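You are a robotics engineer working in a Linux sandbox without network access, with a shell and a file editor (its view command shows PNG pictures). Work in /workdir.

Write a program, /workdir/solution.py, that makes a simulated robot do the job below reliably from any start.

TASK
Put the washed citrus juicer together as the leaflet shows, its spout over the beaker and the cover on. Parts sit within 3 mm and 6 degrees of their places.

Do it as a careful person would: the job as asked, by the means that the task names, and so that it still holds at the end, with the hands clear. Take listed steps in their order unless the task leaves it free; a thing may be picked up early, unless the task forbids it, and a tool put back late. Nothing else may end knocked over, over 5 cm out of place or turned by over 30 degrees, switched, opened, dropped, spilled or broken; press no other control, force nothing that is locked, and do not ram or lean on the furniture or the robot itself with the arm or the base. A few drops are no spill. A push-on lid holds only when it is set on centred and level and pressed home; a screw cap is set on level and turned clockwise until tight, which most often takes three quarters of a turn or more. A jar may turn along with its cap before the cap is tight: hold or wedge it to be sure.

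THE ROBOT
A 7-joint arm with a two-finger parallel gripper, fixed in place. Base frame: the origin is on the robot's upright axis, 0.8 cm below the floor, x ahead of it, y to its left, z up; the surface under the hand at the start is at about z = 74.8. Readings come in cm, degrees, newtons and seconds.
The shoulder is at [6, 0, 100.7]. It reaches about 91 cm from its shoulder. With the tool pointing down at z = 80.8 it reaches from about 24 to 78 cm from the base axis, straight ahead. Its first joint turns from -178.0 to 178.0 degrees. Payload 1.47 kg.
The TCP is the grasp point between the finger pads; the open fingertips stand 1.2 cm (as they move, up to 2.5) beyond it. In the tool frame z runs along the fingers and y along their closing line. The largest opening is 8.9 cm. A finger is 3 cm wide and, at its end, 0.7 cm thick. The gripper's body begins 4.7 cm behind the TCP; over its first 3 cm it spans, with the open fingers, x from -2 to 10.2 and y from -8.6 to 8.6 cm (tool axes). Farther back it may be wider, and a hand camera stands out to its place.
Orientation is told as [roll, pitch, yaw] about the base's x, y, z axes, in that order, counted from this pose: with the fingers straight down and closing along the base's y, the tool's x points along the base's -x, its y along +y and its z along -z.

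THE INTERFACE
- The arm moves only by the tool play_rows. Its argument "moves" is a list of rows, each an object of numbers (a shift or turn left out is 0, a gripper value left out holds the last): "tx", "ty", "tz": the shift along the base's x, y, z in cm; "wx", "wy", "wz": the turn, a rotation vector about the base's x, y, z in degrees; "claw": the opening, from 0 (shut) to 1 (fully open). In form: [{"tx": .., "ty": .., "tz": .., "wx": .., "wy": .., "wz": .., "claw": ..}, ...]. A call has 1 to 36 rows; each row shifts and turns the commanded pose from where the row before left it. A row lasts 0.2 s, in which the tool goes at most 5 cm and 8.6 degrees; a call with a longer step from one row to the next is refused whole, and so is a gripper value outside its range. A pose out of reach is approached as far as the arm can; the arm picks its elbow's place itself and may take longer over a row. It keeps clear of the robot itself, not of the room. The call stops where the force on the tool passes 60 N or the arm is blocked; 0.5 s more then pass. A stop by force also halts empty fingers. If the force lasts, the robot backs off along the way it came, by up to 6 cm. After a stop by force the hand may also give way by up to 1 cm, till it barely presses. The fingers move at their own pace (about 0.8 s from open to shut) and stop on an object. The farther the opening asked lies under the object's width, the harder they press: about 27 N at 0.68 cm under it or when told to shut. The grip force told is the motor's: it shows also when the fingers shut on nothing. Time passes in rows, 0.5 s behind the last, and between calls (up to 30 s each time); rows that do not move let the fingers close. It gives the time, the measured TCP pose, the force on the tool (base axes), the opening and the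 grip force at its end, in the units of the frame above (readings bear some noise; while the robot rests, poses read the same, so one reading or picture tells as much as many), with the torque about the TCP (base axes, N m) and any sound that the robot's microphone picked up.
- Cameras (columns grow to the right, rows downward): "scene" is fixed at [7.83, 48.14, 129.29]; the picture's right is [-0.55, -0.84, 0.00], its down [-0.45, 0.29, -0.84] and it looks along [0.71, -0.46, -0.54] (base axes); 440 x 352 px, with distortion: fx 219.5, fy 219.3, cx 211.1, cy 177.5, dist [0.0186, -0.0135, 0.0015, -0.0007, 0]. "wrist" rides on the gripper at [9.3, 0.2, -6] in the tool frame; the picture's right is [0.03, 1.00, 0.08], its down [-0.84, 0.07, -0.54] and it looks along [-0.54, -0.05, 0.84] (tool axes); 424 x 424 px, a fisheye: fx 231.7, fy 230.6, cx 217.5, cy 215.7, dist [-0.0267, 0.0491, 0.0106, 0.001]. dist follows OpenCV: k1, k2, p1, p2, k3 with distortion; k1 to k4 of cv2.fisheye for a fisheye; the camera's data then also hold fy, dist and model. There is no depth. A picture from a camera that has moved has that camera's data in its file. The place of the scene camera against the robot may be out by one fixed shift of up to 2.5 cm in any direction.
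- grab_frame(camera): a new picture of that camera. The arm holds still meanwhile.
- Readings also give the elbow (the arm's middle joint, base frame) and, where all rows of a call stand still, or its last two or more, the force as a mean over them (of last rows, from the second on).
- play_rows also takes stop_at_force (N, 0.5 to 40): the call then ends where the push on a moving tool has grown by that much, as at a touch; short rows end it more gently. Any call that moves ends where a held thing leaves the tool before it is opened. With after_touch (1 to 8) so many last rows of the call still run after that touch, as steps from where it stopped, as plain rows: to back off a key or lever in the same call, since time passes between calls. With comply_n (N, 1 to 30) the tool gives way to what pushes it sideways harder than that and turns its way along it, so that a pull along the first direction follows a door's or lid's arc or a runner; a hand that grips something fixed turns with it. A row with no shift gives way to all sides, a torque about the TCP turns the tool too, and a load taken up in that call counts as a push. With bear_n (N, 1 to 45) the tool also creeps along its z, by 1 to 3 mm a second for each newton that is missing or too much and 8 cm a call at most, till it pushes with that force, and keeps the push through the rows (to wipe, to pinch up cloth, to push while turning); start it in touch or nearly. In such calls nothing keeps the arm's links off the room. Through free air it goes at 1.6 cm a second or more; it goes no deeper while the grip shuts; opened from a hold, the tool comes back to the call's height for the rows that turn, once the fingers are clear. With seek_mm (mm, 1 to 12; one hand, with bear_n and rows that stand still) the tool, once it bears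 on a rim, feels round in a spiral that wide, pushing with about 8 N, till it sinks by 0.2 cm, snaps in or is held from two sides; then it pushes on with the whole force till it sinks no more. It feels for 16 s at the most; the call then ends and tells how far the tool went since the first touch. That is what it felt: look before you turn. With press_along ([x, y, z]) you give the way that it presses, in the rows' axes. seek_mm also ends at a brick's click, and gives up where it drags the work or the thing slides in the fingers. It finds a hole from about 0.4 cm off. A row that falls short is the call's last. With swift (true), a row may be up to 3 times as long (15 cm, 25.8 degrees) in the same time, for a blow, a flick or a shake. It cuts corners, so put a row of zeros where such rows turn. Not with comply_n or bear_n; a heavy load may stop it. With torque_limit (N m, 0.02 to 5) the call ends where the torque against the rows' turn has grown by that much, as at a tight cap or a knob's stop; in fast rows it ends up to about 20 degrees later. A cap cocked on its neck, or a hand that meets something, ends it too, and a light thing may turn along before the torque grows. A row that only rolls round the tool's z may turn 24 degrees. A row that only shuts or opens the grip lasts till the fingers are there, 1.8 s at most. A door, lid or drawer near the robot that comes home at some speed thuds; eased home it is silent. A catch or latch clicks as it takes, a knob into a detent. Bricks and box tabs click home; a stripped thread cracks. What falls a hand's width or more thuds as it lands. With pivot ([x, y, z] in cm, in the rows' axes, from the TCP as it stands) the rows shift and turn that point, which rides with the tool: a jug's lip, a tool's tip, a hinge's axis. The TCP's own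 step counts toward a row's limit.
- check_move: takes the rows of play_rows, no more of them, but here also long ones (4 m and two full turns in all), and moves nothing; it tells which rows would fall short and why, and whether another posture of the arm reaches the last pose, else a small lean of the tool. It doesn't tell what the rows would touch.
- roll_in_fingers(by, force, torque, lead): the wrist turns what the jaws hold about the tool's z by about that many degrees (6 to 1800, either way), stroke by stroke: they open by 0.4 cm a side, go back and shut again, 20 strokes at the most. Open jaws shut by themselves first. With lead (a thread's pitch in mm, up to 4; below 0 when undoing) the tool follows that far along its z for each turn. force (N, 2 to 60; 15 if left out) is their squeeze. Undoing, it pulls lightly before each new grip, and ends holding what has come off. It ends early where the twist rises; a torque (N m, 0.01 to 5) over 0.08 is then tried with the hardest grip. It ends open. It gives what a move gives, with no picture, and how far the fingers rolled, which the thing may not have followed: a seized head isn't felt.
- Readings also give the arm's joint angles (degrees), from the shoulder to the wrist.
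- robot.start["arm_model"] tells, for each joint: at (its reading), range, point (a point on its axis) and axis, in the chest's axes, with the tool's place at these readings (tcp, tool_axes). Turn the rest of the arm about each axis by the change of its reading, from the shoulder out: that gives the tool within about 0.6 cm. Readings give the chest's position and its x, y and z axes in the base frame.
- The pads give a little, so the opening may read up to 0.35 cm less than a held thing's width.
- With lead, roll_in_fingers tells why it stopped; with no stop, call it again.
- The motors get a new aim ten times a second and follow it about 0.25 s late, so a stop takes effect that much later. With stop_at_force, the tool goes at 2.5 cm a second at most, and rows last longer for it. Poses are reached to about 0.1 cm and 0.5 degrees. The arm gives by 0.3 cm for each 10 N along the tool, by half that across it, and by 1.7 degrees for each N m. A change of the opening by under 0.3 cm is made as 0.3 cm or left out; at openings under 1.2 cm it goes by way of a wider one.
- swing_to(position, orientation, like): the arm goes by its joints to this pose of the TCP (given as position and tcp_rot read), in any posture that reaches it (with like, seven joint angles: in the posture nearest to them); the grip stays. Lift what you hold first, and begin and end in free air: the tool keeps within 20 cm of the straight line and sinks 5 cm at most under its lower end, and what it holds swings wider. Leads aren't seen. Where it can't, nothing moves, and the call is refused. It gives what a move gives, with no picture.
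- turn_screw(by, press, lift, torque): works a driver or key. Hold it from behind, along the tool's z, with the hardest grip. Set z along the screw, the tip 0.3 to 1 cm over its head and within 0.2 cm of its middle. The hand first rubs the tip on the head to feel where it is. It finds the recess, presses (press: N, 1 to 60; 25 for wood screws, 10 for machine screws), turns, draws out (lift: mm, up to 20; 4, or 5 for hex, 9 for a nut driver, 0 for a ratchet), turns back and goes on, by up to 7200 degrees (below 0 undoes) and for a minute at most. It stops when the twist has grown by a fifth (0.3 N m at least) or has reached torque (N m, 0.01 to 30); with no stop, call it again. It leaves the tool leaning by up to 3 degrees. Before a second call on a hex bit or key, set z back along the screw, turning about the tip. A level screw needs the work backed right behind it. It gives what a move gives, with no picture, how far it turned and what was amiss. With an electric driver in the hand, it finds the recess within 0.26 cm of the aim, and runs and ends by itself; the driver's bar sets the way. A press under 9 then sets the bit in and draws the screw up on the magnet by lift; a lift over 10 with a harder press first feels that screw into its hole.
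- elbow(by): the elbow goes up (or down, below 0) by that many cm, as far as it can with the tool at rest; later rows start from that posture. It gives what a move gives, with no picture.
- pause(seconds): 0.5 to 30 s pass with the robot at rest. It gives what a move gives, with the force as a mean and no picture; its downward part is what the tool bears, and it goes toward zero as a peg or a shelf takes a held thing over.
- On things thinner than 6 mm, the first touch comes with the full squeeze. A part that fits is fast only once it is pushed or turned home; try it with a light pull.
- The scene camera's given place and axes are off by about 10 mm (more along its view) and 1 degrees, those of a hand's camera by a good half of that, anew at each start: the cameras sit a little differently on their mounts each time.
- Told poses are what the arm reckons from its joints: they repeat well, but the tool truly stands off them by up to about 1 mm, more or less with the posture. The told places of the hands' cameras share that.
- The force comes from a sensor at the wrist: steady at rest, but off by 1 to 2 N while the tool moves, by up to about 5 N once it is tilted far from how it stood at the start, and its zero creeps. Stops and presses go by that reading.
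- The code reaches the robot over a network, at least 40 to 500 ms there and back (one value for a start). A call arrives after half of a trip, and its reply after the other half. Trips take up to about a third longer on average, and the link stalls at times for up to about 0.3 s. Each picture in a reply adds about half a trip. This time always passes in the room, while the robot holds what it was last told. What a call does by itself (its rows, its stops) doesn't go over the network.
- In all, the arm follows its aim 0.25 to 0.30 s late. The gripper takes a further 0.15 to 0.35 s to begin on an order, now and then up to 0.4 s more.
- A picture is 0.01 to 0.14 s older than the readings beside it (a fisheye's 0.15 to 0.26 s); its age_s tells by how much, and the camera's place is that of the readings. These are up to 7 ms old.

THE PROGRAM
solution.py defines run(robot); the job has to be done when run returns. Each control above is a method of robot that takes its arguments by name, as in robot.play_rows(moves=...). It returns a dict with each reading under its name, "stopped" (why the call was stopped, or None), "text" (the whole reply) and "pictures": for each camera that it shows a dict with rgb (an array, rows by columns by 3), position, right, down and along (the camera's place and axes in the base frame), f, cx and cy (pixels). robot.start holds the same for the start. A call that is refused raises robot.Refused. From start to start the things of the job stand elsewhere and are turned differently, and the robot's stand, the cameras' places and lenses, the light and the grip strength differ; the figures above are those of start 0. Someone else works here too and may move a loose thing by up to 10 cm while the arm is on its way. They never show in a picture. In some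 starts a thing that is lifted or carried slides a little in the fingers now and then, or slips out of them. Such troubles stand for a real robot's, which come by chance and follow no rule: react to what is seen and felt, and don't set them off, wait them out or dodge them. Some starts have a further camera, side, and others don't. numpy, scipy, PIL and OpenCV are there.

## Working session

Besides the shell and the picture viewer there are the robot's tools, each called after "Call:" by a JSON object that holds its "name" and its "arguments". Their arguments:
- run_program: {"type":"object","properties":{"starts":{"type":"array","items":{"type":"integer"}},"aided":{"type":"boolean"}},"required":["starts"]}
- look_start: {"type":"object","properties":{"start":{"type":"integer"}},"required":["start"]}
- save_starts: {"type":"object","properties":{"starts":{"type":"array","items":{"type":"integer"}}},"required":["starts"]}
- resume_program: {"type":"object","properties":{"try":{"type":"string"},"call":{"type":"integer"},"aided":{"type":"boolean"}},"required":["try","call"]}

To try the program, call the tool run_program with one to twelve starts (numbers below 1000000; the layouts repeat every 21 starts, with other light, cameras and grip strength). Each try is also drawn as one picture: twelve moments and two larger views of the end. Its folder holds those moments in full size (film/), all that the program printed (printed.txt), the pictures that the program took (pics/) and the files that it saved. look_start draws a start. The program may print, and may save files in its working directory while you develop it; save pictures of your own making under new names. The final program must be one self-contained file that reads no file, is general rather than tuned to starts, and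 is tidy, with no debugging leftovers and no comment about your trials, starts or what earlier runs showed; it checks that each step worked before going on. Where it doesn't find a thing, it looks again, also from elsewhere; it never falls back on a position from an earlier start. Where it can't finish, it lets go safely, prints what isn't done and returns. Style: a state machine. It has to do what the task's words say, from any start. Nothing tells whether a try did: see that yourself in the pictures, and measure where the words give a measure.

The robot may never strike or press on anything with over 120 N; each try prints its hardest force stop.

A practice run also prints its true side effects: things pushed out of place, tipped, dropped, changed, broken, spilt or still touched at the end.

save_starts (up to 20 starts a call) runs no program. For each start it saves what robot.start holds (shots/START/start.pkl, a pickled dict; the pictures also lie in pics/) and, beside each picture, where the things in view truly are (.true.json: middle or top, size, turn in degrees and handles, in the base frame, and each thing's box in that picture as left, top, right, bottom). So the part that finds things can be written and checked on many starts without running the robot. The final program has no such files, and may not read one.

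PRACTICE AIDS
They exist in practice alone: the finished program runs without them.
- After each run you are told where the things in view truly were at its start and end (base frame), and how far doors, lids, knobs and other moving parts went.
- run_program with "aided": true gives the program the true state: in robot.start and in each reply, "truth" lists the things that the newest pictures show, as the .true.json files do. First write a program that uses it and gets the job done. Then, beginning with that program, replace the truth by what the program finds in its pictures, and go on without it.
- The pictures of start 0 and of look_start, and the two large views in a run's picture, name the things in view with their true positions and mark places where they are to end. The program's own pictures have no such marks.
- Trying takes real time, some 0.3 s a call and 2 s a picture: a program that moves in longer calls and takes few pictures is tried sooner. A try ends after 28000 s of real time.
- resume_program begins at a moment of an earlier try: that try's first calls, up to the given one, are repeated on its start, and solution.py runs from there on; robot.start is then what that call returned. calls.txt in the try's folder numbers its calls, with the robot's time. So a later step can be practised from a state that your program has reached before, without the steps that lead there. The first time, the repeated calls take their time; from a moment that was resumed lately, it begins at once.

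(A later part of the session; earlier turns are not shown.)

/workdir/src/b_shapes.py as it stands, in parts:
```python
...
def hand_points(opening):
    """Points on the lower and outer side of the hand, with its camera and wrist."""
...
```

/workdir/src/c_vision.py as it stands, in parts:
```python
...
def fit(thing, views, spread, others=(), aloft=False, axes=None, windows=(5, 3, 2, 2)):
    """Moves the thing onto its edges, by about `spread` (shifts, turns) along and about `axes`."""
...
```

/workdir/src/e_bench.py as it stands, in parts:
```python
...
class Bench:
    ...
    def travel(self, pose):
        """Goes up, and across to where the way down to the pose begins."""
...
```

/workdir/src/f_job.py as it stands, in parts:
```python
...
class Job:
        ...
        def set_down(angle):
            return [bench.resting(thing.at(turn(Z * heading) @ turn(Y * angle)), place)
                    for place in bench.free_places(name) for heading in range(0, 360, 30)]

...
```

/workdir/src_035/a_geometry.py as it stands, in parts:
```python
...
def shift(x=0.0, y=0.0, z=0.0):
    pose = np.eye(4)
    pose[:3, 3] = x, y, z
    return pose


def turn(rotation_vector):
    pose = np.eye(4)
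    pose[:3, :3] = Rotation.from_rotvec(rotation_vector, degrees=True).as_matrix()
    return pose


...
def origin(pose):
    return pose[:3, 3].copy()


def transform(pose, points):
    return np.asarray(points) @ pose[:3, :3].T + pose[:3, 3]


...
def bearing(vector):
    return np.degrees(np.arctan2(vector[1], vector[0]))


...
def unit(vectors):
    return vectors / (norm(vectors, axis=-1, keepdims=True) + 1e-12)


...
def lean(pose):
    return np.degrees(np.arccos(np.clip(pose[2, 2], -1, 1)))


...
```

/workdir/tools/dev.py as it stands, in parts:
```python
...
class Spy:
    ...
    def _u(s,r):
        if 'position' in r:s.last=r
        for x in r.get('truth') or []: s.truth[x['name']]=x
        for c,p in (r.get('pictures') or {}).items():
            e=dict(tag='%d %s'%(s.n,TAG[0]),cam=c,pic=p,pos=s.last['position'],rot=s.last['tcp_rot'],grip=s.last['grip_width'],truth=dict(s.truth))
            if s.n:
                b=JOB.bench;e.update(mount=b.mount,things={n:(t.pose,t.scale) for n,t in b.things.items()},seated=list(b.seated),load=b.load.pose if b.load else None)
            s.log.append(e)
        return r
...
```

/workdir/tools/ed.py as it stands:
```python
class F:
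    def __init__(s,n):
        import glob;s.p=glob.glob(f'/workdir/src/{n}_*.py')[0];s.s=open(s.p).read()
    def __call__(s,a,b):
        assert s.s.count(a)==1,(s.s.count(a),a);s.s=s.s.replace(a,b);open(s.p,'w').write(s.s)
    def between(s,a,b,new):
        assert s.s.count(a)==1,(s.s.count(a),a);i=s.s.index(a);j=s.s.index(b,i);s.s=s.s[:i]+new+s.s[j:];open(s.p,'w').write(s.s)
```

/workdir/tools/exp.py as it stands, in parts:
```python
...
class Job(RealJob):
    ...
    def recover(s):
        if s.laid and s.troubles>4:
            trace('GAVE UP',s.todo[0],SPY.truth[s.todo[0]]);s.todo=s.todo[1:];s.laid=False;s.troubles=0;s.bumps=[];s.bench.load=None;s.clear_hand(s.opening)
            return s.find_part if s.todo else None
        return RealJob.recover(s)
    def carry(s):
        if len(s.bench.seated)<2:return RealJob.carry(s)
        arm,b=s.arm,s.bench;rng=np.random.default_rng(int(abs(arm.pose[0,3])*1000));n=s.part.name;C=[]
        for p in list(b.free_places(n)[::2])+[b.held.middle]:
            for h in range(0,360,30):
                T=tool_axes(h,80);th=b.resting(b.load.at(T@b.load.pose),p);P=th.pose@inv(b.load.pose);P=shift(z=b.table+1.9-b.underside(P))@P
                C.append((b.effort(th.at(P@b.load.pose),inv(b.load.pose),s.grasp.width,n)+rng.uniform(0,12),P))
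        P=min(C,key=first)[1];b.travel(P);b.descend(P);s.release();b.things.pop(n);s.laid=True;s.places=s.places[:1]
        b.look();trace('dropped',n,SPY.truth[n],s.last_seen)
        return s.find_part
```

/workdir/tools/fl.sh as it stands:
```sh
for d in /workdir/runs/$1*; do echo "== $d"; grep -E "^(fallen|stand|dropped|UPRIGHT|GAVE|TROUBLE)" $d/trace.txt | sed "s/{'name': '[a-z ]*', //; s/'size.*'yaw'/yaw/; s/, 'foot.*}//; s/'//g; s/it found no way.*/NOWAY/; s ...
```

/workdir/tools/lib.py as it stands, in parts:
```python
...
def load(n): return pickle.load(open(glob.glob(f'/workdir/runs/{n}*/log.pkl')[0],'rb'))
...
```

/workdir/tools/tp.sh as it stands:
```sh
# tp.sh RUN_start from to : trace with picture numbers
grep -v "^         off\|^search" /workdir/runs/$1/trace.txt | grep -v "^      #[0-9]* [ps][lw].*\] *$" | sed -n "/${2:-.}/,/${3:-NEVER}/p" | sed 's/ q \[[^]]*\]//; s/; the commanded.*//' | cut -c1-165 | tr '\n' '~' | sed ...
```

```bash
cd /workdir/tools && export OMP_NUM_THREADS=1 && python - <<'E'
from ed import F
f=F('b')
f("rests=(90, 113))","rests=(122,))")
f("rests=(99, 116))","rests=(116, 130))")
f=F('c')
f('''    """As `fit`, for a thing that lies on its side and may only slide and swivel."""
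    return fit(thing, views, [0, 1, 1, 10, 0, 0], others, axes=shift(*thing.middle) @ turn(Y * 90))''',
'''    """As `fit`, for a thing that lies on its side, perhaps propped on a tray's rim."""
    axes = shift(*thing.middle) @ turn(Z * bearing(thing.pose[:3, 2])) @ turn(Y * 90)
    return fit(thing, views, [0.2 * (len(views) > 1), 1, 1, 10, 3 * (len(views) > 1), 0], others, axes=axes)''')
f=F('e')
f('''        """Goes up, and across to where the way down to the pose begins."""
''','''        """Goes up, and across to where the way down to the pose begins."""
        start, end = self.arm.aim[:3, 2], pose[:3, 2]
        pitch = np.degrees(np.arccos(np.clip(start @ end, -1, 1)))
        if pitch > 50:                      # in one swing the tool would sag too far
            half_turned = turn(unit(np.cross(start, end)) * pitch / 2) @ self.arm.aim
            self.travel(shift(*origin(pose + self.arm.aim) / 2 - origin(half_turned)) @ half_turned)
            return self.travel(pose)
''')
f.between("        sides = ConvexHull(self.explored","        to_camera",'''        sides = ConvexHull(self.explored[:, :2]).equations

        def overhang(points):
            return (points[:, :2] @ sides[:, :2].T + sides[:, 2]).max(initial=0)

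        low_wrist, forearm = (transform(end, Z * np.arange(-35, 0, 5)[:, None]) for end in (pose, above))
        low_wrist = low_wrist[low_wrist[:, 2] < self.table + 28]
''')
f("np.maximum([0.3 * overhang, 0.5 * (16 - to_camera), 0.2 * (25 - wrist.min()),\n","np.maximum([0.3 * overhang(transform(pose, hand_points(5.0))), 5 * (overhang(low_wrist) - 8),\n                           0.5 * (16 - to_camera), 0.2 * (25 - wrist.min()),\n")
f=F('f')
f("        goals = set_down(0)\n","        goals = set_down(max(lean(thing.pose) - 92, 0))     # a reamer rights itself from there\n")
E
python - <<'E'
from lib import *
for r,n in (('037_start127','large reamer'),('037_start138','juice beaker')):
    L=load(r);I=[i for i,e in enumerate(L) if n in e['tag'] and e['truth'][n]['tilt']>70];print([(i,L[i]['tag'].split()[1]) for i in I][:9])
E
sh tp.sh 037_start127 "^stand large" "TROUBLE" | grep track;  sh tp.sh 037_start127 "^stand small" "UPRIGHT" | grep "track\|width\|TOUCH"; sh tp.sh 037_start135 "^stand drive" "NOWAY" | grep "track\|width\|TOUCH" | head -4
```

```text
[(63, 'carry'), (64, 'find_part'), (65, 'find_part'), (66, 'find_part'), (67, 'approach'), (68, 'take')]
[(94, 'carry'), (95, 'find_part'), (96, 'find_part'), (97, 'find_part'), (98, 'find_part'), (99, 'find_part'), (100, 'find_part'), (101, 'recover'), (102, 'find_part')]
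[67] track large reamer 0.51 [-0.04  0.    0.  ] | err [2.31 0.21 5.66] tool [ 6.06 -0.14] yaw -19.0 tilt 116/126
[68] track large reamer 0.36 [0.   0.03 0.  ] | err [2.31 0.23 5.66] tool [ 6.06 -0.09] yaw -19.2 tilt 116/126
stand small reamer 2.5 2.0 tilt 60 width 3.6 5.6 [46.48 25.69 75.37] 96
[80] track small reamer 0.73 [-0.04 -0.05  0.  ] | err [-0.7  -1.36  3.2 ] tool [ 3.54 -0.08] yaw -1.6 tilt 113/124
[81] track small reamer 0.66 [-0.01 -0.05  0.  ] | err [-0.7  -1.42  3.2 ] tool [ 3.56 -0.03] yaw -1.1 tilt 113/124
[82] track small reamer 0.58 [-0.03 -0.01  0.  ] | err [-0.73 -1.43  3.2 ] tool [3.57 0.01] yaw -1.4 tilt 113/124
width small reamer -0.0
      #302 play_ t598 [46.49, 23.97, 77.35] [0.0, -53.0, 90.8] F [-0.3, 0.2, -0.9] T [0.07, -0.03, -0.03] w 3.56 27.0 stopped in row 12: TOUCH
stand drive shaft 11.4 3.2 tilt 60 width 1.7 3.1 [54.95 26.22 77.83] 96
[97] track drive shaft 0.75 [-0.02 -0.03  0.  ] | err [3.56 0.4  0.97] tool [2.63 0.06] yaw -29.3 tilt 90/90
[98] track drive shaft 0.77 [-0.03 -0.02  0.  ] | err [3.53 0.39 0.97] tool [2.62 0.04] yaw -29.4 tilt 90/90
[99] track drive shaft 0.79 [ 0.05 -0.    0.  ] | err [3.58 0.38 0.97] tool [2.64 0.03] yaw -29.4 tilt 90/90
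```

```bash
cd /workdir && sed -i "s/seated=list(b.seated),/seated=list(b.seated),trays=[(t.pose,t.shape.corners.max(0)[:2]) for t in b.trays],/" tools/dev.py && sed -i 's/s.laid=True;/s.laid=True;s.troubles=0;/; s/s.troubles>4/s.troubles>6/' tools/exp.py && cat src/[a-z]_*.py tools/dev.py tools/exp.py > solution.py; python -m py_compile solution.py
```

```text
(no output)
```

Call:
{"name": "run_program", "arguments": {"starts": [127,135,138,143], "aided": true}}

```text
start 127: the program ran to its end; ended at 1059 s after 523 calls; force stops 0; side effects: none; picture: runs/038_start127/film.png
truly, at the start (base frame, cm): juicer motor middle [56.6, -2.2, 78.8], turned -76.0 degrees; drip pan middle [48.1, 19.0, 74.5], turned -46.0 degrees; drip grid middle [45.3, 30.9, 74.9], turned -174.0 degrees; juice beaker middle [56.8, 16.0, 76.5], turned -93.0 degrees; drive shaft middle [46.1, -28.9, 77.0], turned 133.0 degrees; juice bowl middle [63.5, 27.8, 76.1], turned -156.0 degrees; pulp strainer middle [51.0, -41.8, 74.5], turned -97.0 degrees; small reamer middle [54.4, -29.4, 75.3], turned -124.0 degrees; large reamer middle [64.5, -29.2, 76.1], turned 130.0 degrees; dust cover middle [66.1, -43.8, 77.6], turned -91.0 degrees; parts tray middle [58.6, -38.2, 73.9], turned -87.0 degrees
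truly, at the end (base frame, cm): juicer motor middle [56.6, -2.2, 78.8], turned -76.0 degrees; drip pan middle [50.0, -3.9, 74.8], turned -166.0 degrees; drip grid middle [50.0, -3.8, 75.7], turned 104.0 degrees; juice beaker middle [55.6, -33.8, 76.5], turned -77.0 degrees; drive shaft middle [46.9, 20.8, 77.0], turned 46.0 degrees; juice bowl middle [63.5, 27.8, 76.1], turned -156.0 degrees; pulp strainer middle [51.0, -41.8, 74.5], turned -97.0 degrees; small reamer middle [48.5, 29.8, 75.3], turned -165.0 degrees; large reamer middle [63.3, -29.7, 76.1], turned -75.0 degrees; dust cover middle [66.1, -43.8, 77.6], turned -91.0 degrees; parts tray middle [58.6, -38.2, 73.9], turned -87.0 degrees; citrus juicer leaflet middle [87.1, -32.3, 86.5], turned -91.0 degrees
take: the large reamer is not where it was
carry: it found no way there; nothing moved
carry: it found no way there; nothing moved
carry: it found no way there; nothing moved
carry: it found no way there; nothing moved
carry: it found no way there; nothing moved
carry: it found no way there; nothing moved
Not done: juice beaker, drive shaft, juice bowl, pulp strainer, small reamer, large reamer, dust cover

start 135: the program ran to its end; ended at 1084 s after 519 calls; force stops 0; side effects: none; picture: runs/038_start135/film.png
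truly, at the start (base frame, cm): juicer motor middle [62.4, 2.7, 79.8], turned 121.0 degrees; drip pan middle [58.7, 38.9, 75.1], turned -108.0 degrees; drip grid middle [58.3, 28.1, 75.6], turned -130.0 degrees; juice beaker middle [68.4, 25.6, 77.3], turned -136.0 degrees; drive shaft middle [52.5, -14.5, 77.8], turned 11.0 degrees; juice bowl middle [75.7, 34.0, 76.8], turned -120.0 degrees; pulp strainer middle [53.4, -29.1, 75.2], turned -69.0 degrees; small reamer middle [58.4, -14.8, 76.0], turned -155.0 degrees; large reamer middle [65.9, -20.4, 76.8], turned -8.0 degrees; dust cover middle [69.0, -33.3, 78.5], turned 37.0 degrees
truly, at the end (base frame, cm): juicer motor middle [62.3, 2.5, 79.8], turned 120.0 degrees; drip pan middle [68.7, 6.2, 75.5], turned 31.0 degrees; drip grid middle [68.7, 6.3, 76.4], turned -59.0 degrees; juice beaker middle [56.8, 31.2, 77.3], turned 138.0 degrees; drive shaft middle [53.9, 32.8, 75.1], turned -24.0 degrees; juice bowl middle [75.7, 34.0, 76.8], turned -120.0 degrees; small reamer middle [55.0, 21.8, 75.9], turned 0.0 degrees; large reamer middle [59.4, 42.3, 76.8], turned -165.0 degrees; dust cover middle [69.0, -33.3, 78.5], turned 37.0 degrees; parts tray middle [68.4, 32.0, 74.5], turned -98.0 degrees
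put_back: it found no way there; nothing moved
carry: it found no way there; nothing moved
carry: it found no way there; nothing moved
carry: it found no way there; nothing moved
find_juicer: it found no way there; nothing moved
take: the hand met something at the small reamer
take: the hand met something at the small reamer
approach: the small reamer is not where it was
put_back: it found no way there; nothing moved
put_back: it found no way there; nothing moved
find_juicer: it found no way there; nothing moved
find_juicer: it found no way there; nothing moved
put_back: it found no way there; nothing moved
find_part: the juice beaker is not to be seen
Not done: juice beaker, drive shaft, juice bowl, pulp strainer, small reamer, large reamer, dust cover

start 138: the program ran to its end; ended at 892 s after 480 calls; force stops 0; side effects: none; picture: runs/038_start138/film.png
truly, at the start (base frame, cm): juicer motor middle [51.8, 44.4, 79.6], turned -19.0 degrees; drip pan middle [32.6, 51.8, 75.2], turned 43.0 degrees; drip grid middle [22.6, 57.9, 75.7], turned 8.0 degrees; juice beaker middle [68.3, 32.9, 77.3], turned 23.0 degrees; drive shaft middle [61.3, 21.8, 77.8], turned 159.0 degrees; juice bowl middle [33.2, 66.1, 76.8], turned 52.0 degrees; pulp strainer middle [73.3, 13.7, 75.2], turned -24.0 degrees; small reamer middle [65.8, 26.3, 76.0], turned -49.0 degrees; large reamer middle [40.5, 56.6, 76.8], turned -86.0 degrees; dust cover middle [78.9, 27.1, 78.4], turned -7.0 degrees
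truly, at the end (base frame, cm): juicer motor middle [51.8, 44.4, 79.6], turned -19.0 degrees; drip pan middle [49.6, 37.8, 75.6], turned -109.0 degrees; juice beaker middle [25.2, 54.2, 77.3], turned 30.0 degrees; juice bowl middle [33.3, 66.1, 76.8], turned 52.0 degrees; small reamer middle [32.4, 52.4, 75.7], turned -136.0 degrees; large reamer middle [26.3, 46.4, 76.8], turned 160.0 degrees; dust cover middle [78.9, 27.1, 78.4], turned -7.0 degrees; parts tray middle [32.9, 61.3, 74.6], turned -34.0 degrees
approach: the large reamer is not where it was
find_part: the large reamer is not to be seen
find_part: the large reamer is not to be seen
carry: it found no way there; nothing moved
find_juicer: it found no way there; nothing moved
find_juicer: it found no way there; nothing moved
take: the small reamer is not where it was
take: the hand met something at the small reamer
take: the hand met something at the small reamer
Not done: juice beaker, drive shaft, juice bowl, pulp strainer, small reamer, large reamer, dust cover

start 143: the program ran to its end; ended at 1287 s after 712 calls; force stops 0; side effects: none; picture: runs/038_start143/film.png
truly, at the start (base frame, cm): juicer motor middle [63.6, -4.3, 79.2], turned -12.0 degrees; drip pan middle [48.5, 30.1, 74.7], turned -4.0 degrees; drip grid middle [46.2, 19.9, 75.2], turned 83.0 degrees; juice beaker middle [55.0, 18.0, 76.8], turned 94.0 degrees; drive shaft middle [53.6, -26.5, 77.3], turned 35.0 degrees; juice bowl middle [72.3, -38.2, 76.4], turned -173.0 degrees; pulp strainer middle [55.6, -43.5, 74.8], turned 143.0 degrees; small reamer middle [59.2, -26.2, 75.6], turned -87.0 degrees; large reamer middle [69.5, -25.9, 76.4], turned 143.0 degrees; dust cover middle [62.8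, 29.2, 78.0], turned 65.0 degrees
truly, at the end (base frame, cm): juicer motor middle [63.6, -4.4, 79.2], turned -12.0 degrees; drip pan middle [62.1, -11.3, 75.1], turned -12.0 degrees; drip grid middle [62.1, -11.3, 76.0], turned -12.0 degrees; juice beaker middle [49.8, 19.1, 76.4], turned -174.0 degrees; drive shaft middle [65.6, -35.5, 74.7], turned -40.0 degrees; juice bowl middle [72.3, -38.2, 76.4], turned -173.0 degrees; pulp strainer middle [55.6, -43.5, 74.8], turned 143.0 degrees; small reamer middle [62.8, -25.6, 75.6], turned 134.0 degrees; large reamer middle [47.9, 31.7, 76.4], turned 94.0 degrees; dust cover middle [62.9, 29.2, 78.0], turned 65.0 degrees; parts tray middle [57.1, 25.7, 74.1], turned -91.0 degrees; teal t-shirt middle [87.3, 17.2, 77.8], its own corners (two of the hem, then the upper outer ends) [[78.0, 15.5, 74.0], [88.2, 19.2, 73.6], [80.3, 3.7, 74.6], [79.9, 22.6, 73.6]], the middle of its top edge [98.7, 14.8, 73.9], 12% lying open
carry: it found no way there; nothing moved
carry: it found no way there; nothing moved
carry: it found no way there; nothing moved
carry: it found no way there; nothing moved
carry: it found no way there; nothing moved
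carry: it found no way there; nothing moved
put_back: it found no way there; nothing moved
carry: it found no way there; nothing moved
carry: it found no way there; nothing moved
carry: it found no way there; nothing moved
carry: it found no way there; nothing moved
carry: it found no way there; nothing moved
carry: it found no way there; nothing moved
carry: it found no way there; nothing moved
take: the drive shaft is not where it was
plan_stand_up: there is no way to stand the drive shaft up
plan_stand_up: there is no way to stand the drive shaft up
plan_stand_up: there is no way to stand the drive shaft up
carry: it found no way there; nothing moved
carry: it found no way there; nothing moved
carry: it found no way there; nothing moved
find_part: the juice beaker is not to be seen
find_part: the juice beaker is not to be seen
find_part: the juice beaker is not to be seen
Not done: juice beaker, drive shaft, juice bowl, pulp strainer, small reamer, large reamer, dust cover
```

```bash
cd /workdir/tools && sh fl.sh 038
```

```text
== /workdir/runs/038_start127
T take the large reamer is not where it was
dropped large reamer centre: [44.7, 30.0, 75.7], yaw: 45.0, tilt: 115 [46.07 30.72 79.4 ]
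fallen large reamer [0.23 0.24 0.25 0.27 0.91] [44.71 30.16 75.71] 116
stand large reamer 4.2 3.0 tilt 60 width 5.4 7.4 [ 63.37 -30.18  77.  ] 96
UPRIGHT large reamer centre: [63.3, -29.7, 76.1], yaw: -75.0, tilt: 0
6 T carry NOWAY
dropped small reamer centre: [42.8, 20.7, 75.0], yaw: 164.0, tilt: 124 [46.47 25.7  78.86]
fallen small reamer [0.17 0.2  0.2  0.66 0.77] [42.85 20.81 75.05] 125
stand small reamer 4.4 1.2 tilt 0 width 3.6 5.6 [47.1  18.22 75.08] 26
fallen small reamer [0.14 0.15 0.15 0.18 0.86] [47.16 18.39 75.05] 125
stand small reamer 19.9 0.6 tilt 60 width 3.6 5.0 [48.56 30.88 76.07] 96
UPRIGHT small reamer centre: [48.5, 29.8, 75.3], yaw: -165.0, tilt: 0
dropped drive shaft centre: [50.9, -27.4, 74.8], yaw: 31.0, tilt: 83 [ 53.41 -30.72  78.64]
fallen drive shaft [0.15 0.29 0.45 0.72 0.84] [ 50.99 -27.42  74.7 ] 86
stand drive shaft 11.3 8.6 tilt 0 width 6.7 8.7 [49.38 20.91 74.73] 32
fallen drive shaft [0.13 0.31 0.37 0.38 0.91] [49.31 21.01 74.51] 90
stand drive shaft 8.7 3.2 tilt 60 width 1.6 3.6 [46.89 20.71 77.03] 96
UPRIGHT drive shaft centre: [46.9, 20.8, 77.0], yaw: 46.0, tilt: 0
dropped juice beaker centre: [51.3, -29.5, 76.0], yaw: -152.0, tilt: 88 [ 53.38 -30.73  78.81]
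fallen juice beaker [0.32 0.34 0.34 0.54 0.82] [ 51.37 -29.4   76.06] 88
stand juice beaker 5.3 3.0 tilt 60 width 5.1 7.1 [ 56.02 -33.1   76.56] 96
UPRIGHT juice beaker centre: [55.6, -33.8, 76.5], yaw: -77.0, tilt: 0
== /workdir/runs/038_start135
dropped large reamer centre: [58.3, 37.1, 76.4], yaw: -16.0, tilt: 115 [58.09 38.41 79.96]
fallen large reamer [0.23 0.24 0.24 0.24 0.89] [58.42 37.14 76.33] 116
stand large reamer 3.1 5.8 tilt 60 width 5.7 7.7 [58.84 43.34 77.78] 96
T put_back NOWAY
T carry NOWAY
UPRIGHT large reamer centre: [59.4, 42.3, 76.8], yaw: -165.0, tilt: 0
2 T carry NOWAY
T find_juicer NOWAY
dropped small reamer centre: [71.0, -23.5, 75.7], yaw: 4.0, tilt: 124 [ 73.45 -18.34  79.49]
fallen small reamer [0.31 0.34 0.36 0.38 0.85] [ 71.07 -23.5   75.72] 124
stand small reamer 9.5 3.1 tilt 0 width 3.8 4.8 [59.51 30.61 75.76] 19
fallen small reamer [0.14 0.15 0.16 0.24 0.75] [58.22 30.96 75.62] 124
stand small reamer 5.9 1.8 tilt 60 width 3.8 4.8 [55.96 23.55 76.79] 96
T take the hand met something at the small reamer
stand small reamer 20.9 1.8 tilt 60 width 3.8 4.8 [55.96 23.55 76.79] 96
T take the hand met something at the small reamer
stand small reamer 2.3 2.9 tilt 0 width 3.8 5.8 [55.96 23.55 75.75] 17
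fallen small reamer [0.17 0.17 0.21 0.23 0.54] [53.52 24.54 75.65] 122
stand small reamer 4.2 0.9 tilt 0 width 3.8 5.8 [59.51 30.61 75.76] 16
T approach the small reamer is not where it was
GAVE UP small reamer centre: [54.2, 23.7, 75.7], yaw: 9.0, tilt: 124
dropped drive shaft centre: [54.2, 29.5, 75.1], yaw: 146.0, tilt: 90 [56.71 28.51 79.22]
fallen drive shaft [0.08 0.14 0.28 0.37 0.85] [54.28 29.48 75.1 ] 90
stand drive shaft 54.0 2.0 tilt 0 width 1.7 2.7 [56.68 28.5  75.19] 20
fallen drive shaft [0.1  0.24 0.29 0.29 0.91] [56.74 28.49 75.05] 90
stand drive shaft 5.6 3.2 tilt 60 width 1.7 3.7 [56.32 26.02 77.82] 96
2 T put_back NOWAY
2 T find_juicer NOWAY
T put_back NOWAY
GAVE UP drive shaft centre: [56.7, 28.5, 95.8], yaw: 120.0, tilt: 90
dropped juice beaker centre: [59.0, 25.5, 76.8], yaw: 88.0, tilt: 87 [59.2  28.06 83.05]
fallen juice beaker [0.28 0.29 0.29 0.32 0.34] [54.08 24.12 76.6 ] 88
fallen juice beaker [0.31 0.34 0.36 0.36 0.41] [60.34 22.77 77.11] 91
T find_part the juice beaker is not to be seen
fallen juice beaker [0.3  0.31 0.31 0.32 0.35] [54.53 23.74 76.53] 90
fallen juice beaker [0.31 0.35 0.38 0.38 0.69] [59.22 25.5  76.9 ] 91
stand juice beaker 7.3 3.0 tilt 60 width 5.4 6.8 [57.04 30.97 77.33] 96
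UPRIGHT juice beaker centre: [56.8, 31.2, 77.3], yaw: 138.0, tilt: 0
== /workdir/runs/038_start138
dropped large reamer centre: [26.4, 46.4, 76.9], yaw: 158.0, tilt: 83 [29.27 51.49 83.4 ]
fallen large reamer [0.25 0.34 0.34 0.5  0.5 ] [26.37 44.99 76.25] 132
fallen large reamer [0.2  0.21 0.21 0.28 0.65] [26.4  44.69 76.17] 133
stand large reamer 3.6 4.4 tilt 60 width 5.5 7.5 [32.78 52.18 77.99] 96
T approach the large reamer is not where it was
fallen large reamer [0.11 0.11 0.16 0.26 0.56] [26.46 45.43 76.66] 115
fallen large reamer [0.18 0.25 0.28 0.3  0.55] [26.4  44.71 76.25] 132
T find_part the large reamer is not to be seen
fallen large reamer [0.09 0.1  0.18 0.28 0.57] [26.43 45.45 76.57] 114
fallen large reamer [0.17 0.28 0.3  0.34 0.55] [26.43 44.74 76.25] 132
T find_part the large reamer is not to be seen
GAVE UP large reamer centre: [26.4, 46.4, 76.9], yaw: 158.0, tilt: 83
T carry NOWAY
2 T find_juicer NOWAY
dropped small reamer centre: [26.0, 50.7, 75.7], yaw: -73.0, tilt: 124 [27.19 52.9  80.07]
fallen small reamer [0.19 0.27 0.27 0.31 0.71] [26.17 51.77 75.69] 125
stand small reamer 3.9 1.6 tilt 0 width 3.6 5.6 [32.78 52.18 75.74] 16
T take the small reamer is not where it was
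fallen small reamer [0.23 0.26 0.27 0.32 0.86] [25.98 50.72 75.58] 125
stand small reamer 7.8 5.0 tilt 60 width 3.6 5.6 [32.78 52.18 76.75] 96
T take the hand met something at the small reamer
stand small reamer 22.7 5.0 tilt 60 width 3.6 5.6 [32.78 52.18 76.75] 96
T take the hand met something at the small reamer
stand small reamer 6.4 2.0 tilt 0 width 3.6 5.6 [32.78 52.18 75.75] 16
UPRIGHT small reamer centre: [32.4, 52.4, 75.7], yaw: -136.0, tilt: 123
dropped drive shaft centre: [60.3, 21.5, 75.2], yaw: 120.0, tilt: 90 [61.31 21.79 79.16]
fallen drive shaft [0.06 0.17 0.24 0.26 0.85] [60.33 21.51 75.2 ] 90
stand drive shaft 48.3 1.4 tilt 0 width 1.6 2.6 [65.11 20.41 75.19] 29
fallen drive shaft [0.33 0.34 0.51 0.56 0.87] [65.06 20.51 75.26] 89
stand drive shaft 3.8 3.2 tilt 60 width 1.6 3.6 [65.89 25.95 77.72] 96
UPRIGHT drive shaft centre: [65.9, 26.0, 77.8], yaw: 105.0, tilt: 0
dropped juice beaker centre: [60.0, 19.3, 77.1], yaw: 71.0, tilt: 80 [61.65 19.79 79.03]
fallen juice beaker [0.32 0.32 0.33 0.34 0.74] [59.97 19.28 77.05] 82
stand juice beaker 6.5 3.0 tilt 60 width 5.2 7.2 [25.17 54.35 77.25] 96
UPRIGHT juice beaker centre: [25.2, 54.2, 77.3], yaw: 30.0, tilt: 0
== /workdir/runs/038_start143
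3 T carry NOWAY
dropped large reamer centre: [45.3, 29.0, 76.0], yaw: 111.0, tilt: 116 [44.81 30.8  79.46]
fallen large reamer [0.23 0.23 0.25 0.29 0.92] [45.3  29.02 75.84] 117
stand large reamer 6.5 4.6 tilt 60 width 5.6 7.6 [47.33 33.25 77.21] 96
UPRIGHT large reamer centre: [47.9, 31.7, 76.4], yaw: 94.0, tilt: 0
3 T carry NOWAY
dropped small reamer centre: [42.3, 18.2, 75.3], yaw: -16.0, tilt: 124 [44.61 18.26 79.08]
fallen small reamer [0.19 0.19 0.21 0.36 0.67] [42.36 18.23 75.15] 124
stand small reamer 7.7 6.3 tilt 60 width 3.7 5.7 [ 63.11 -25.38  76.23] 96
T put_back NOWAY
T carry NOWAY
UPRIGHT small reamer centre: [62.8, -25.6, 75.6], yaw: 134.0, tilt: 0
6 T carry NOWAY
dropped drive shaft centre: [65.6, -35.5, 74.7], yaw: -40.0, tilt: 90 [ 50.69 -26.83  78.66]
fallen drive shaft [0.08 0.1  0.26 0.29 0.81] [ 65.56 -35.51  74.66] 90
stand drive shaft 10.2 9.8 tilt 0 width 6.9 8.3 [44.63 20.79 74.65] 25
T take the drive shaft is not where it was
fallen drive shaft [0.57 0.59 0.59 0.63 0.64] [ 78.33 -51.12  74.13] 89
3 T plan_stand_up there is no way to stand the drive shaft up
GAVE UP drive shaft centre: [65.6, -35.5, 74.7], yaw: -40.0, tilt: 90
3 T carry NOWAY
dropped juice beaker centre: [49.8, 19.1, 76.4], yaw: -174.0, tilt: 87 [49.67 20.71 79.04]
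fallen juice beaker [0.3  0.31 0.32 0.33 0.48] [50.76 19.01 76.1 ] 87
fallen juice beaker [0.42 0.47 0.47 0.48 0.49] [50.02 46.22 75.69] 90
T find_part the juice beaker is not to be seen
fallen juice beaker [0.3  0.3  0.34 0.34 0.5 ] [50.72 19.01 76.11] 87
fallen juice beaker [0.4  0.44 0.46 0.48 0.5 ] [51.65 18.94 75.99] 89
T find_part the juice beaker is not to be seen
fallen juice beaker [0.29 0.3  0.32 0.35 0.51] [50.75 19.13 76.17] 88
fallen juice beaker [0.42 0.42 0.45 0.46 0.5 ] [51.77 18.62 76.15] 91
T find_part the juice beaker is not to be seen
GAVE UP juice beaker centre: [49.8, 19.1, 76.4], yaw: -174.0, tilt: 87
```

```bash
cd /workdir && wc -l src/*.py && cat src/d_arm.py
```

```text
  103 src/a_geometry.py
  305 src/b_shapes.py
  373 src/c_vision.py
  146 src/d_arm.py
  312 src/e_bench.py
  647 src/f_job.py
 1886 total

# ---------------------------------------------------------------------------------------------
# The arm
# ---------------------------------------------------------------------------------------------

class Trouble(Exception):
    """A step did not go as planned."""


def told_pose(reply):
    pose = shift(*reply["position"])
    pose[:3, :3] = Rotation.from_euler("xyz", reply["tcp_rot"], degrees=True).as_matrix()
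    return pose @ turn(Y * 180)


class Kinematics:
    """Which poses the arm reaches, and in which posture."""

    def __init__(self, start):
        model = start["arm_model"]
        chest = shift(*start["chest position"])
        chest[:3, :3] = np.transpose(start["chest axes"])
        self.rest, self.limits, self.tool = np.array(model["at"]), np.array(model["range"]), told_pose(start)
        self.points = transform(chest, model["point"])
        self.axes = unit(np.array(model["axis"]) @ chest[:3, :3].T)
        self.shoulder = self.points[0]

    def outward(self, point):
        return (point - self.shoulder) * [1, 1, 0]

    def forward(self, joints):
        """The tool's pose, and a point on each joint's axis with that axis."""
        turns = Rotation.from_rotvec(self.axes * (joints - self.rest)[:, None], degrees=True)
        link, points, axes = np.eye(4), [], []
        for point, axis, matrix in zip(self.points, self.axes, turns.as_matrix()):
            points.append(transform(link, point))
            axes.append(link[:3, :3] @ axis)
            link[:3, :3] = link[:3, :3] @ matrix
            link[:3, 3] = points[-1] - link[:3, :3] @ point
        return link @ self.tool, np.array(points), np.array(axes)

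    def solve(self, pose, joints, fixed):
        """The joints for a pose, starting from the given ones and keeping one fixed; or None."""
        joints, free = np.array(joints, float), np.arange(7) != fixed
        for _ in range(25):
            tool, points, axes = self.forward(joints)
            twist = np.radians(rotation_vector(pose @ inv(tool)))
            error = np.r_[origin(pose) - origin(tool), 30 * twist]
            if norm(error) < 0.05:
                return wrap(joints)
            slopes = np.c_[np.cross(axes, origin(tool) - points), 30 * axes][free]
            step = np.degrees(np.linalg.solve(slopes @ slopes.T + 0.5 * np.eye(6), slopes @ error))
            joints[free] += step * min(1, 25 / abs(step).max())
        return None

    def elbow_up(self, pose, bend=35):
        """The joints for a pose with the elbow up and bent by at least `bend`; or None."""
        azimuth = bearing(self.outward(origin(pose)))
        joints = self.solve(pose, [azimuth, 25, 0, 95, 0, 70, azimuth - bearing(pose[:3, 0])], 2)
        return None if joints is None or joints[3] < bend else joints

    def posture(self, pose, bend=35):
        """As `elbow_up`, but with the elbow aside where the wrist would pass its limit."""
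        joints = self.elbow_up(pose, bend)
        if joints is None or abs(joints[6]) < self.limits[6, 1] - 1:
            return joints
        joints[6] = np.sign(joints[6]) * (self.limits[6, 1] - 4)
        asides = [self.solve(pose, joints + [-swivel, 0, swivel, 0, 0, 0, 0], 6) for swivel in (60, -60)]
        return min((aside for aside in asides if aside is not None
                    and np.all((aside > self.limits[:, 0]) & (aside < self.limits[:, 1]))),
                   key=lambda aside: norm(aside - joints), default=None)

    def drawn_in(self, pose, bend=35):
        """The pose, moved toward the shoulder as far as is needed to reach it."""
        inward = -unit(self.outward(origin(pose)))
        for distance in np.r_[0:2:0.25, 2:45]:
            if self.elbow_up(shift(*inward * distance) @ pose, bend) is not None:
                return shift(*inward * distance) @ pose
        raise Trouble("a pose is out of reach")


class Arm:
    """Moves the tool, and keeps the newest readings and the commanded pose (`aim`)."""

    def __init__(self, robot):
        self.robot, self.kinematics = robot, Kinematics(robot.start)
        self.note(robot.start)

    def note(self, reply, aim=None):
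        """Keeps a reply's readings; tells whether its call ran to the end."""
        self.pose, self.opening = told_pose(reply), reply["grip_width"]
        self.joints, self.squeezing = np.array(reply["joint angles"]), reply["gripper_force"] > 2
        arrived = not reply.get("stopped") and "out of reach" not in reply.get("text", "")
        self.aim = aim if arrived and aim is not None else self.pose
        if arrived and aim is not None: trace("         off", origin(self.pose) - origin(aim), rotation_vector(self.pose @ inv(aim)))  # DEV
        return arrived

    @property
    def hand(self):
        return Thing(hand_shape(round(self.opening, 2)), self.pose)

    def move(self, *poses, stride=3.0, **options):
        """Goes through the poses in straight lines; tells whether it came to the end."""
        rows = []
        for start, end in zip((self.aim,) + poses, poses):
            change = np.r_[origin(end) - origin(start), rotation_vector(end @ inv(start))]
            count = 1 + int(max(norm(change[:3]) / stride, norm(change[3:]) / 6))
            row = dict(zip(("tx", "ty", "tz", "wx", "wy", "wz"), (change / count).tolist()))
            rows += [row] * count
        rows.append({"tz": 0.0})
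        return all(self.note(self.robot.play_rows(moves=rows[i:i + 36], **options), poses[-1])
                   for i in range(0, len(rows), 36))

    def feel(self, *poses, stride=0.5, force=4.0):
        """As `move`, but slowly, and stopping at a touch."""
        return self.move(*poses, stride=stride, stop_at_force=force)

    def seek(self, force=3.0, reach=0.4):
        """Bears down lightly and feels round for the place where the load sinks in."""
        self.note(self.robot.play_rows(moves=[{"tz": 0.0}] * 3, bear_n=force, seek_mm=10 * reach,
                                       press_along=[0, 0, -1]))

    def turn_to_stop(self, point, way):
        """Turns slowly about the upright through a point (way: 1 or -1) until that is resisted."""
        self.move(*[about(point, turn(Z * way * 0.9 * row)) @ self.aim for row in range(1, 36)],
                  torque_limit=0.06)

    def give_way(self):
        """Yields to whatever pulls the tool sideways."""
        self.note(self.robot.play_rows(moves=[{"tz": 0.0}] * 20, comply_n=1.0))

    def swing(self, pose, joints):
        """Goes by the joints; tells whether it arrived."""
        angles = Rotation.from_matrix((pose @ turn(Y * 180))[:3, :3]).as_euler("xyz", degrees=True)
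        reply = self.robot.swing_to(position=origin(pose).tolist(), orientation=angles.tolist(),
                                    like=joints.tolist())
        return self.note(reply, pose)

    def open_to(self, opening, rows=1):
        claws = np.clip(np.linspace(self.opening, opening, rows + 1)[1:] / FULL_OPENING, 0, 1)
        self.note(self.robot.play_rows(moves=[{"claw": claw} for claw in claws.tolist()]), self.aim)

    def picture(self):
        self.note(self.robot.pause(seconds=0.5), self.aim)
        return self.robot.grab_frame(camera="wrist")["pictures"]["wrist"]
```

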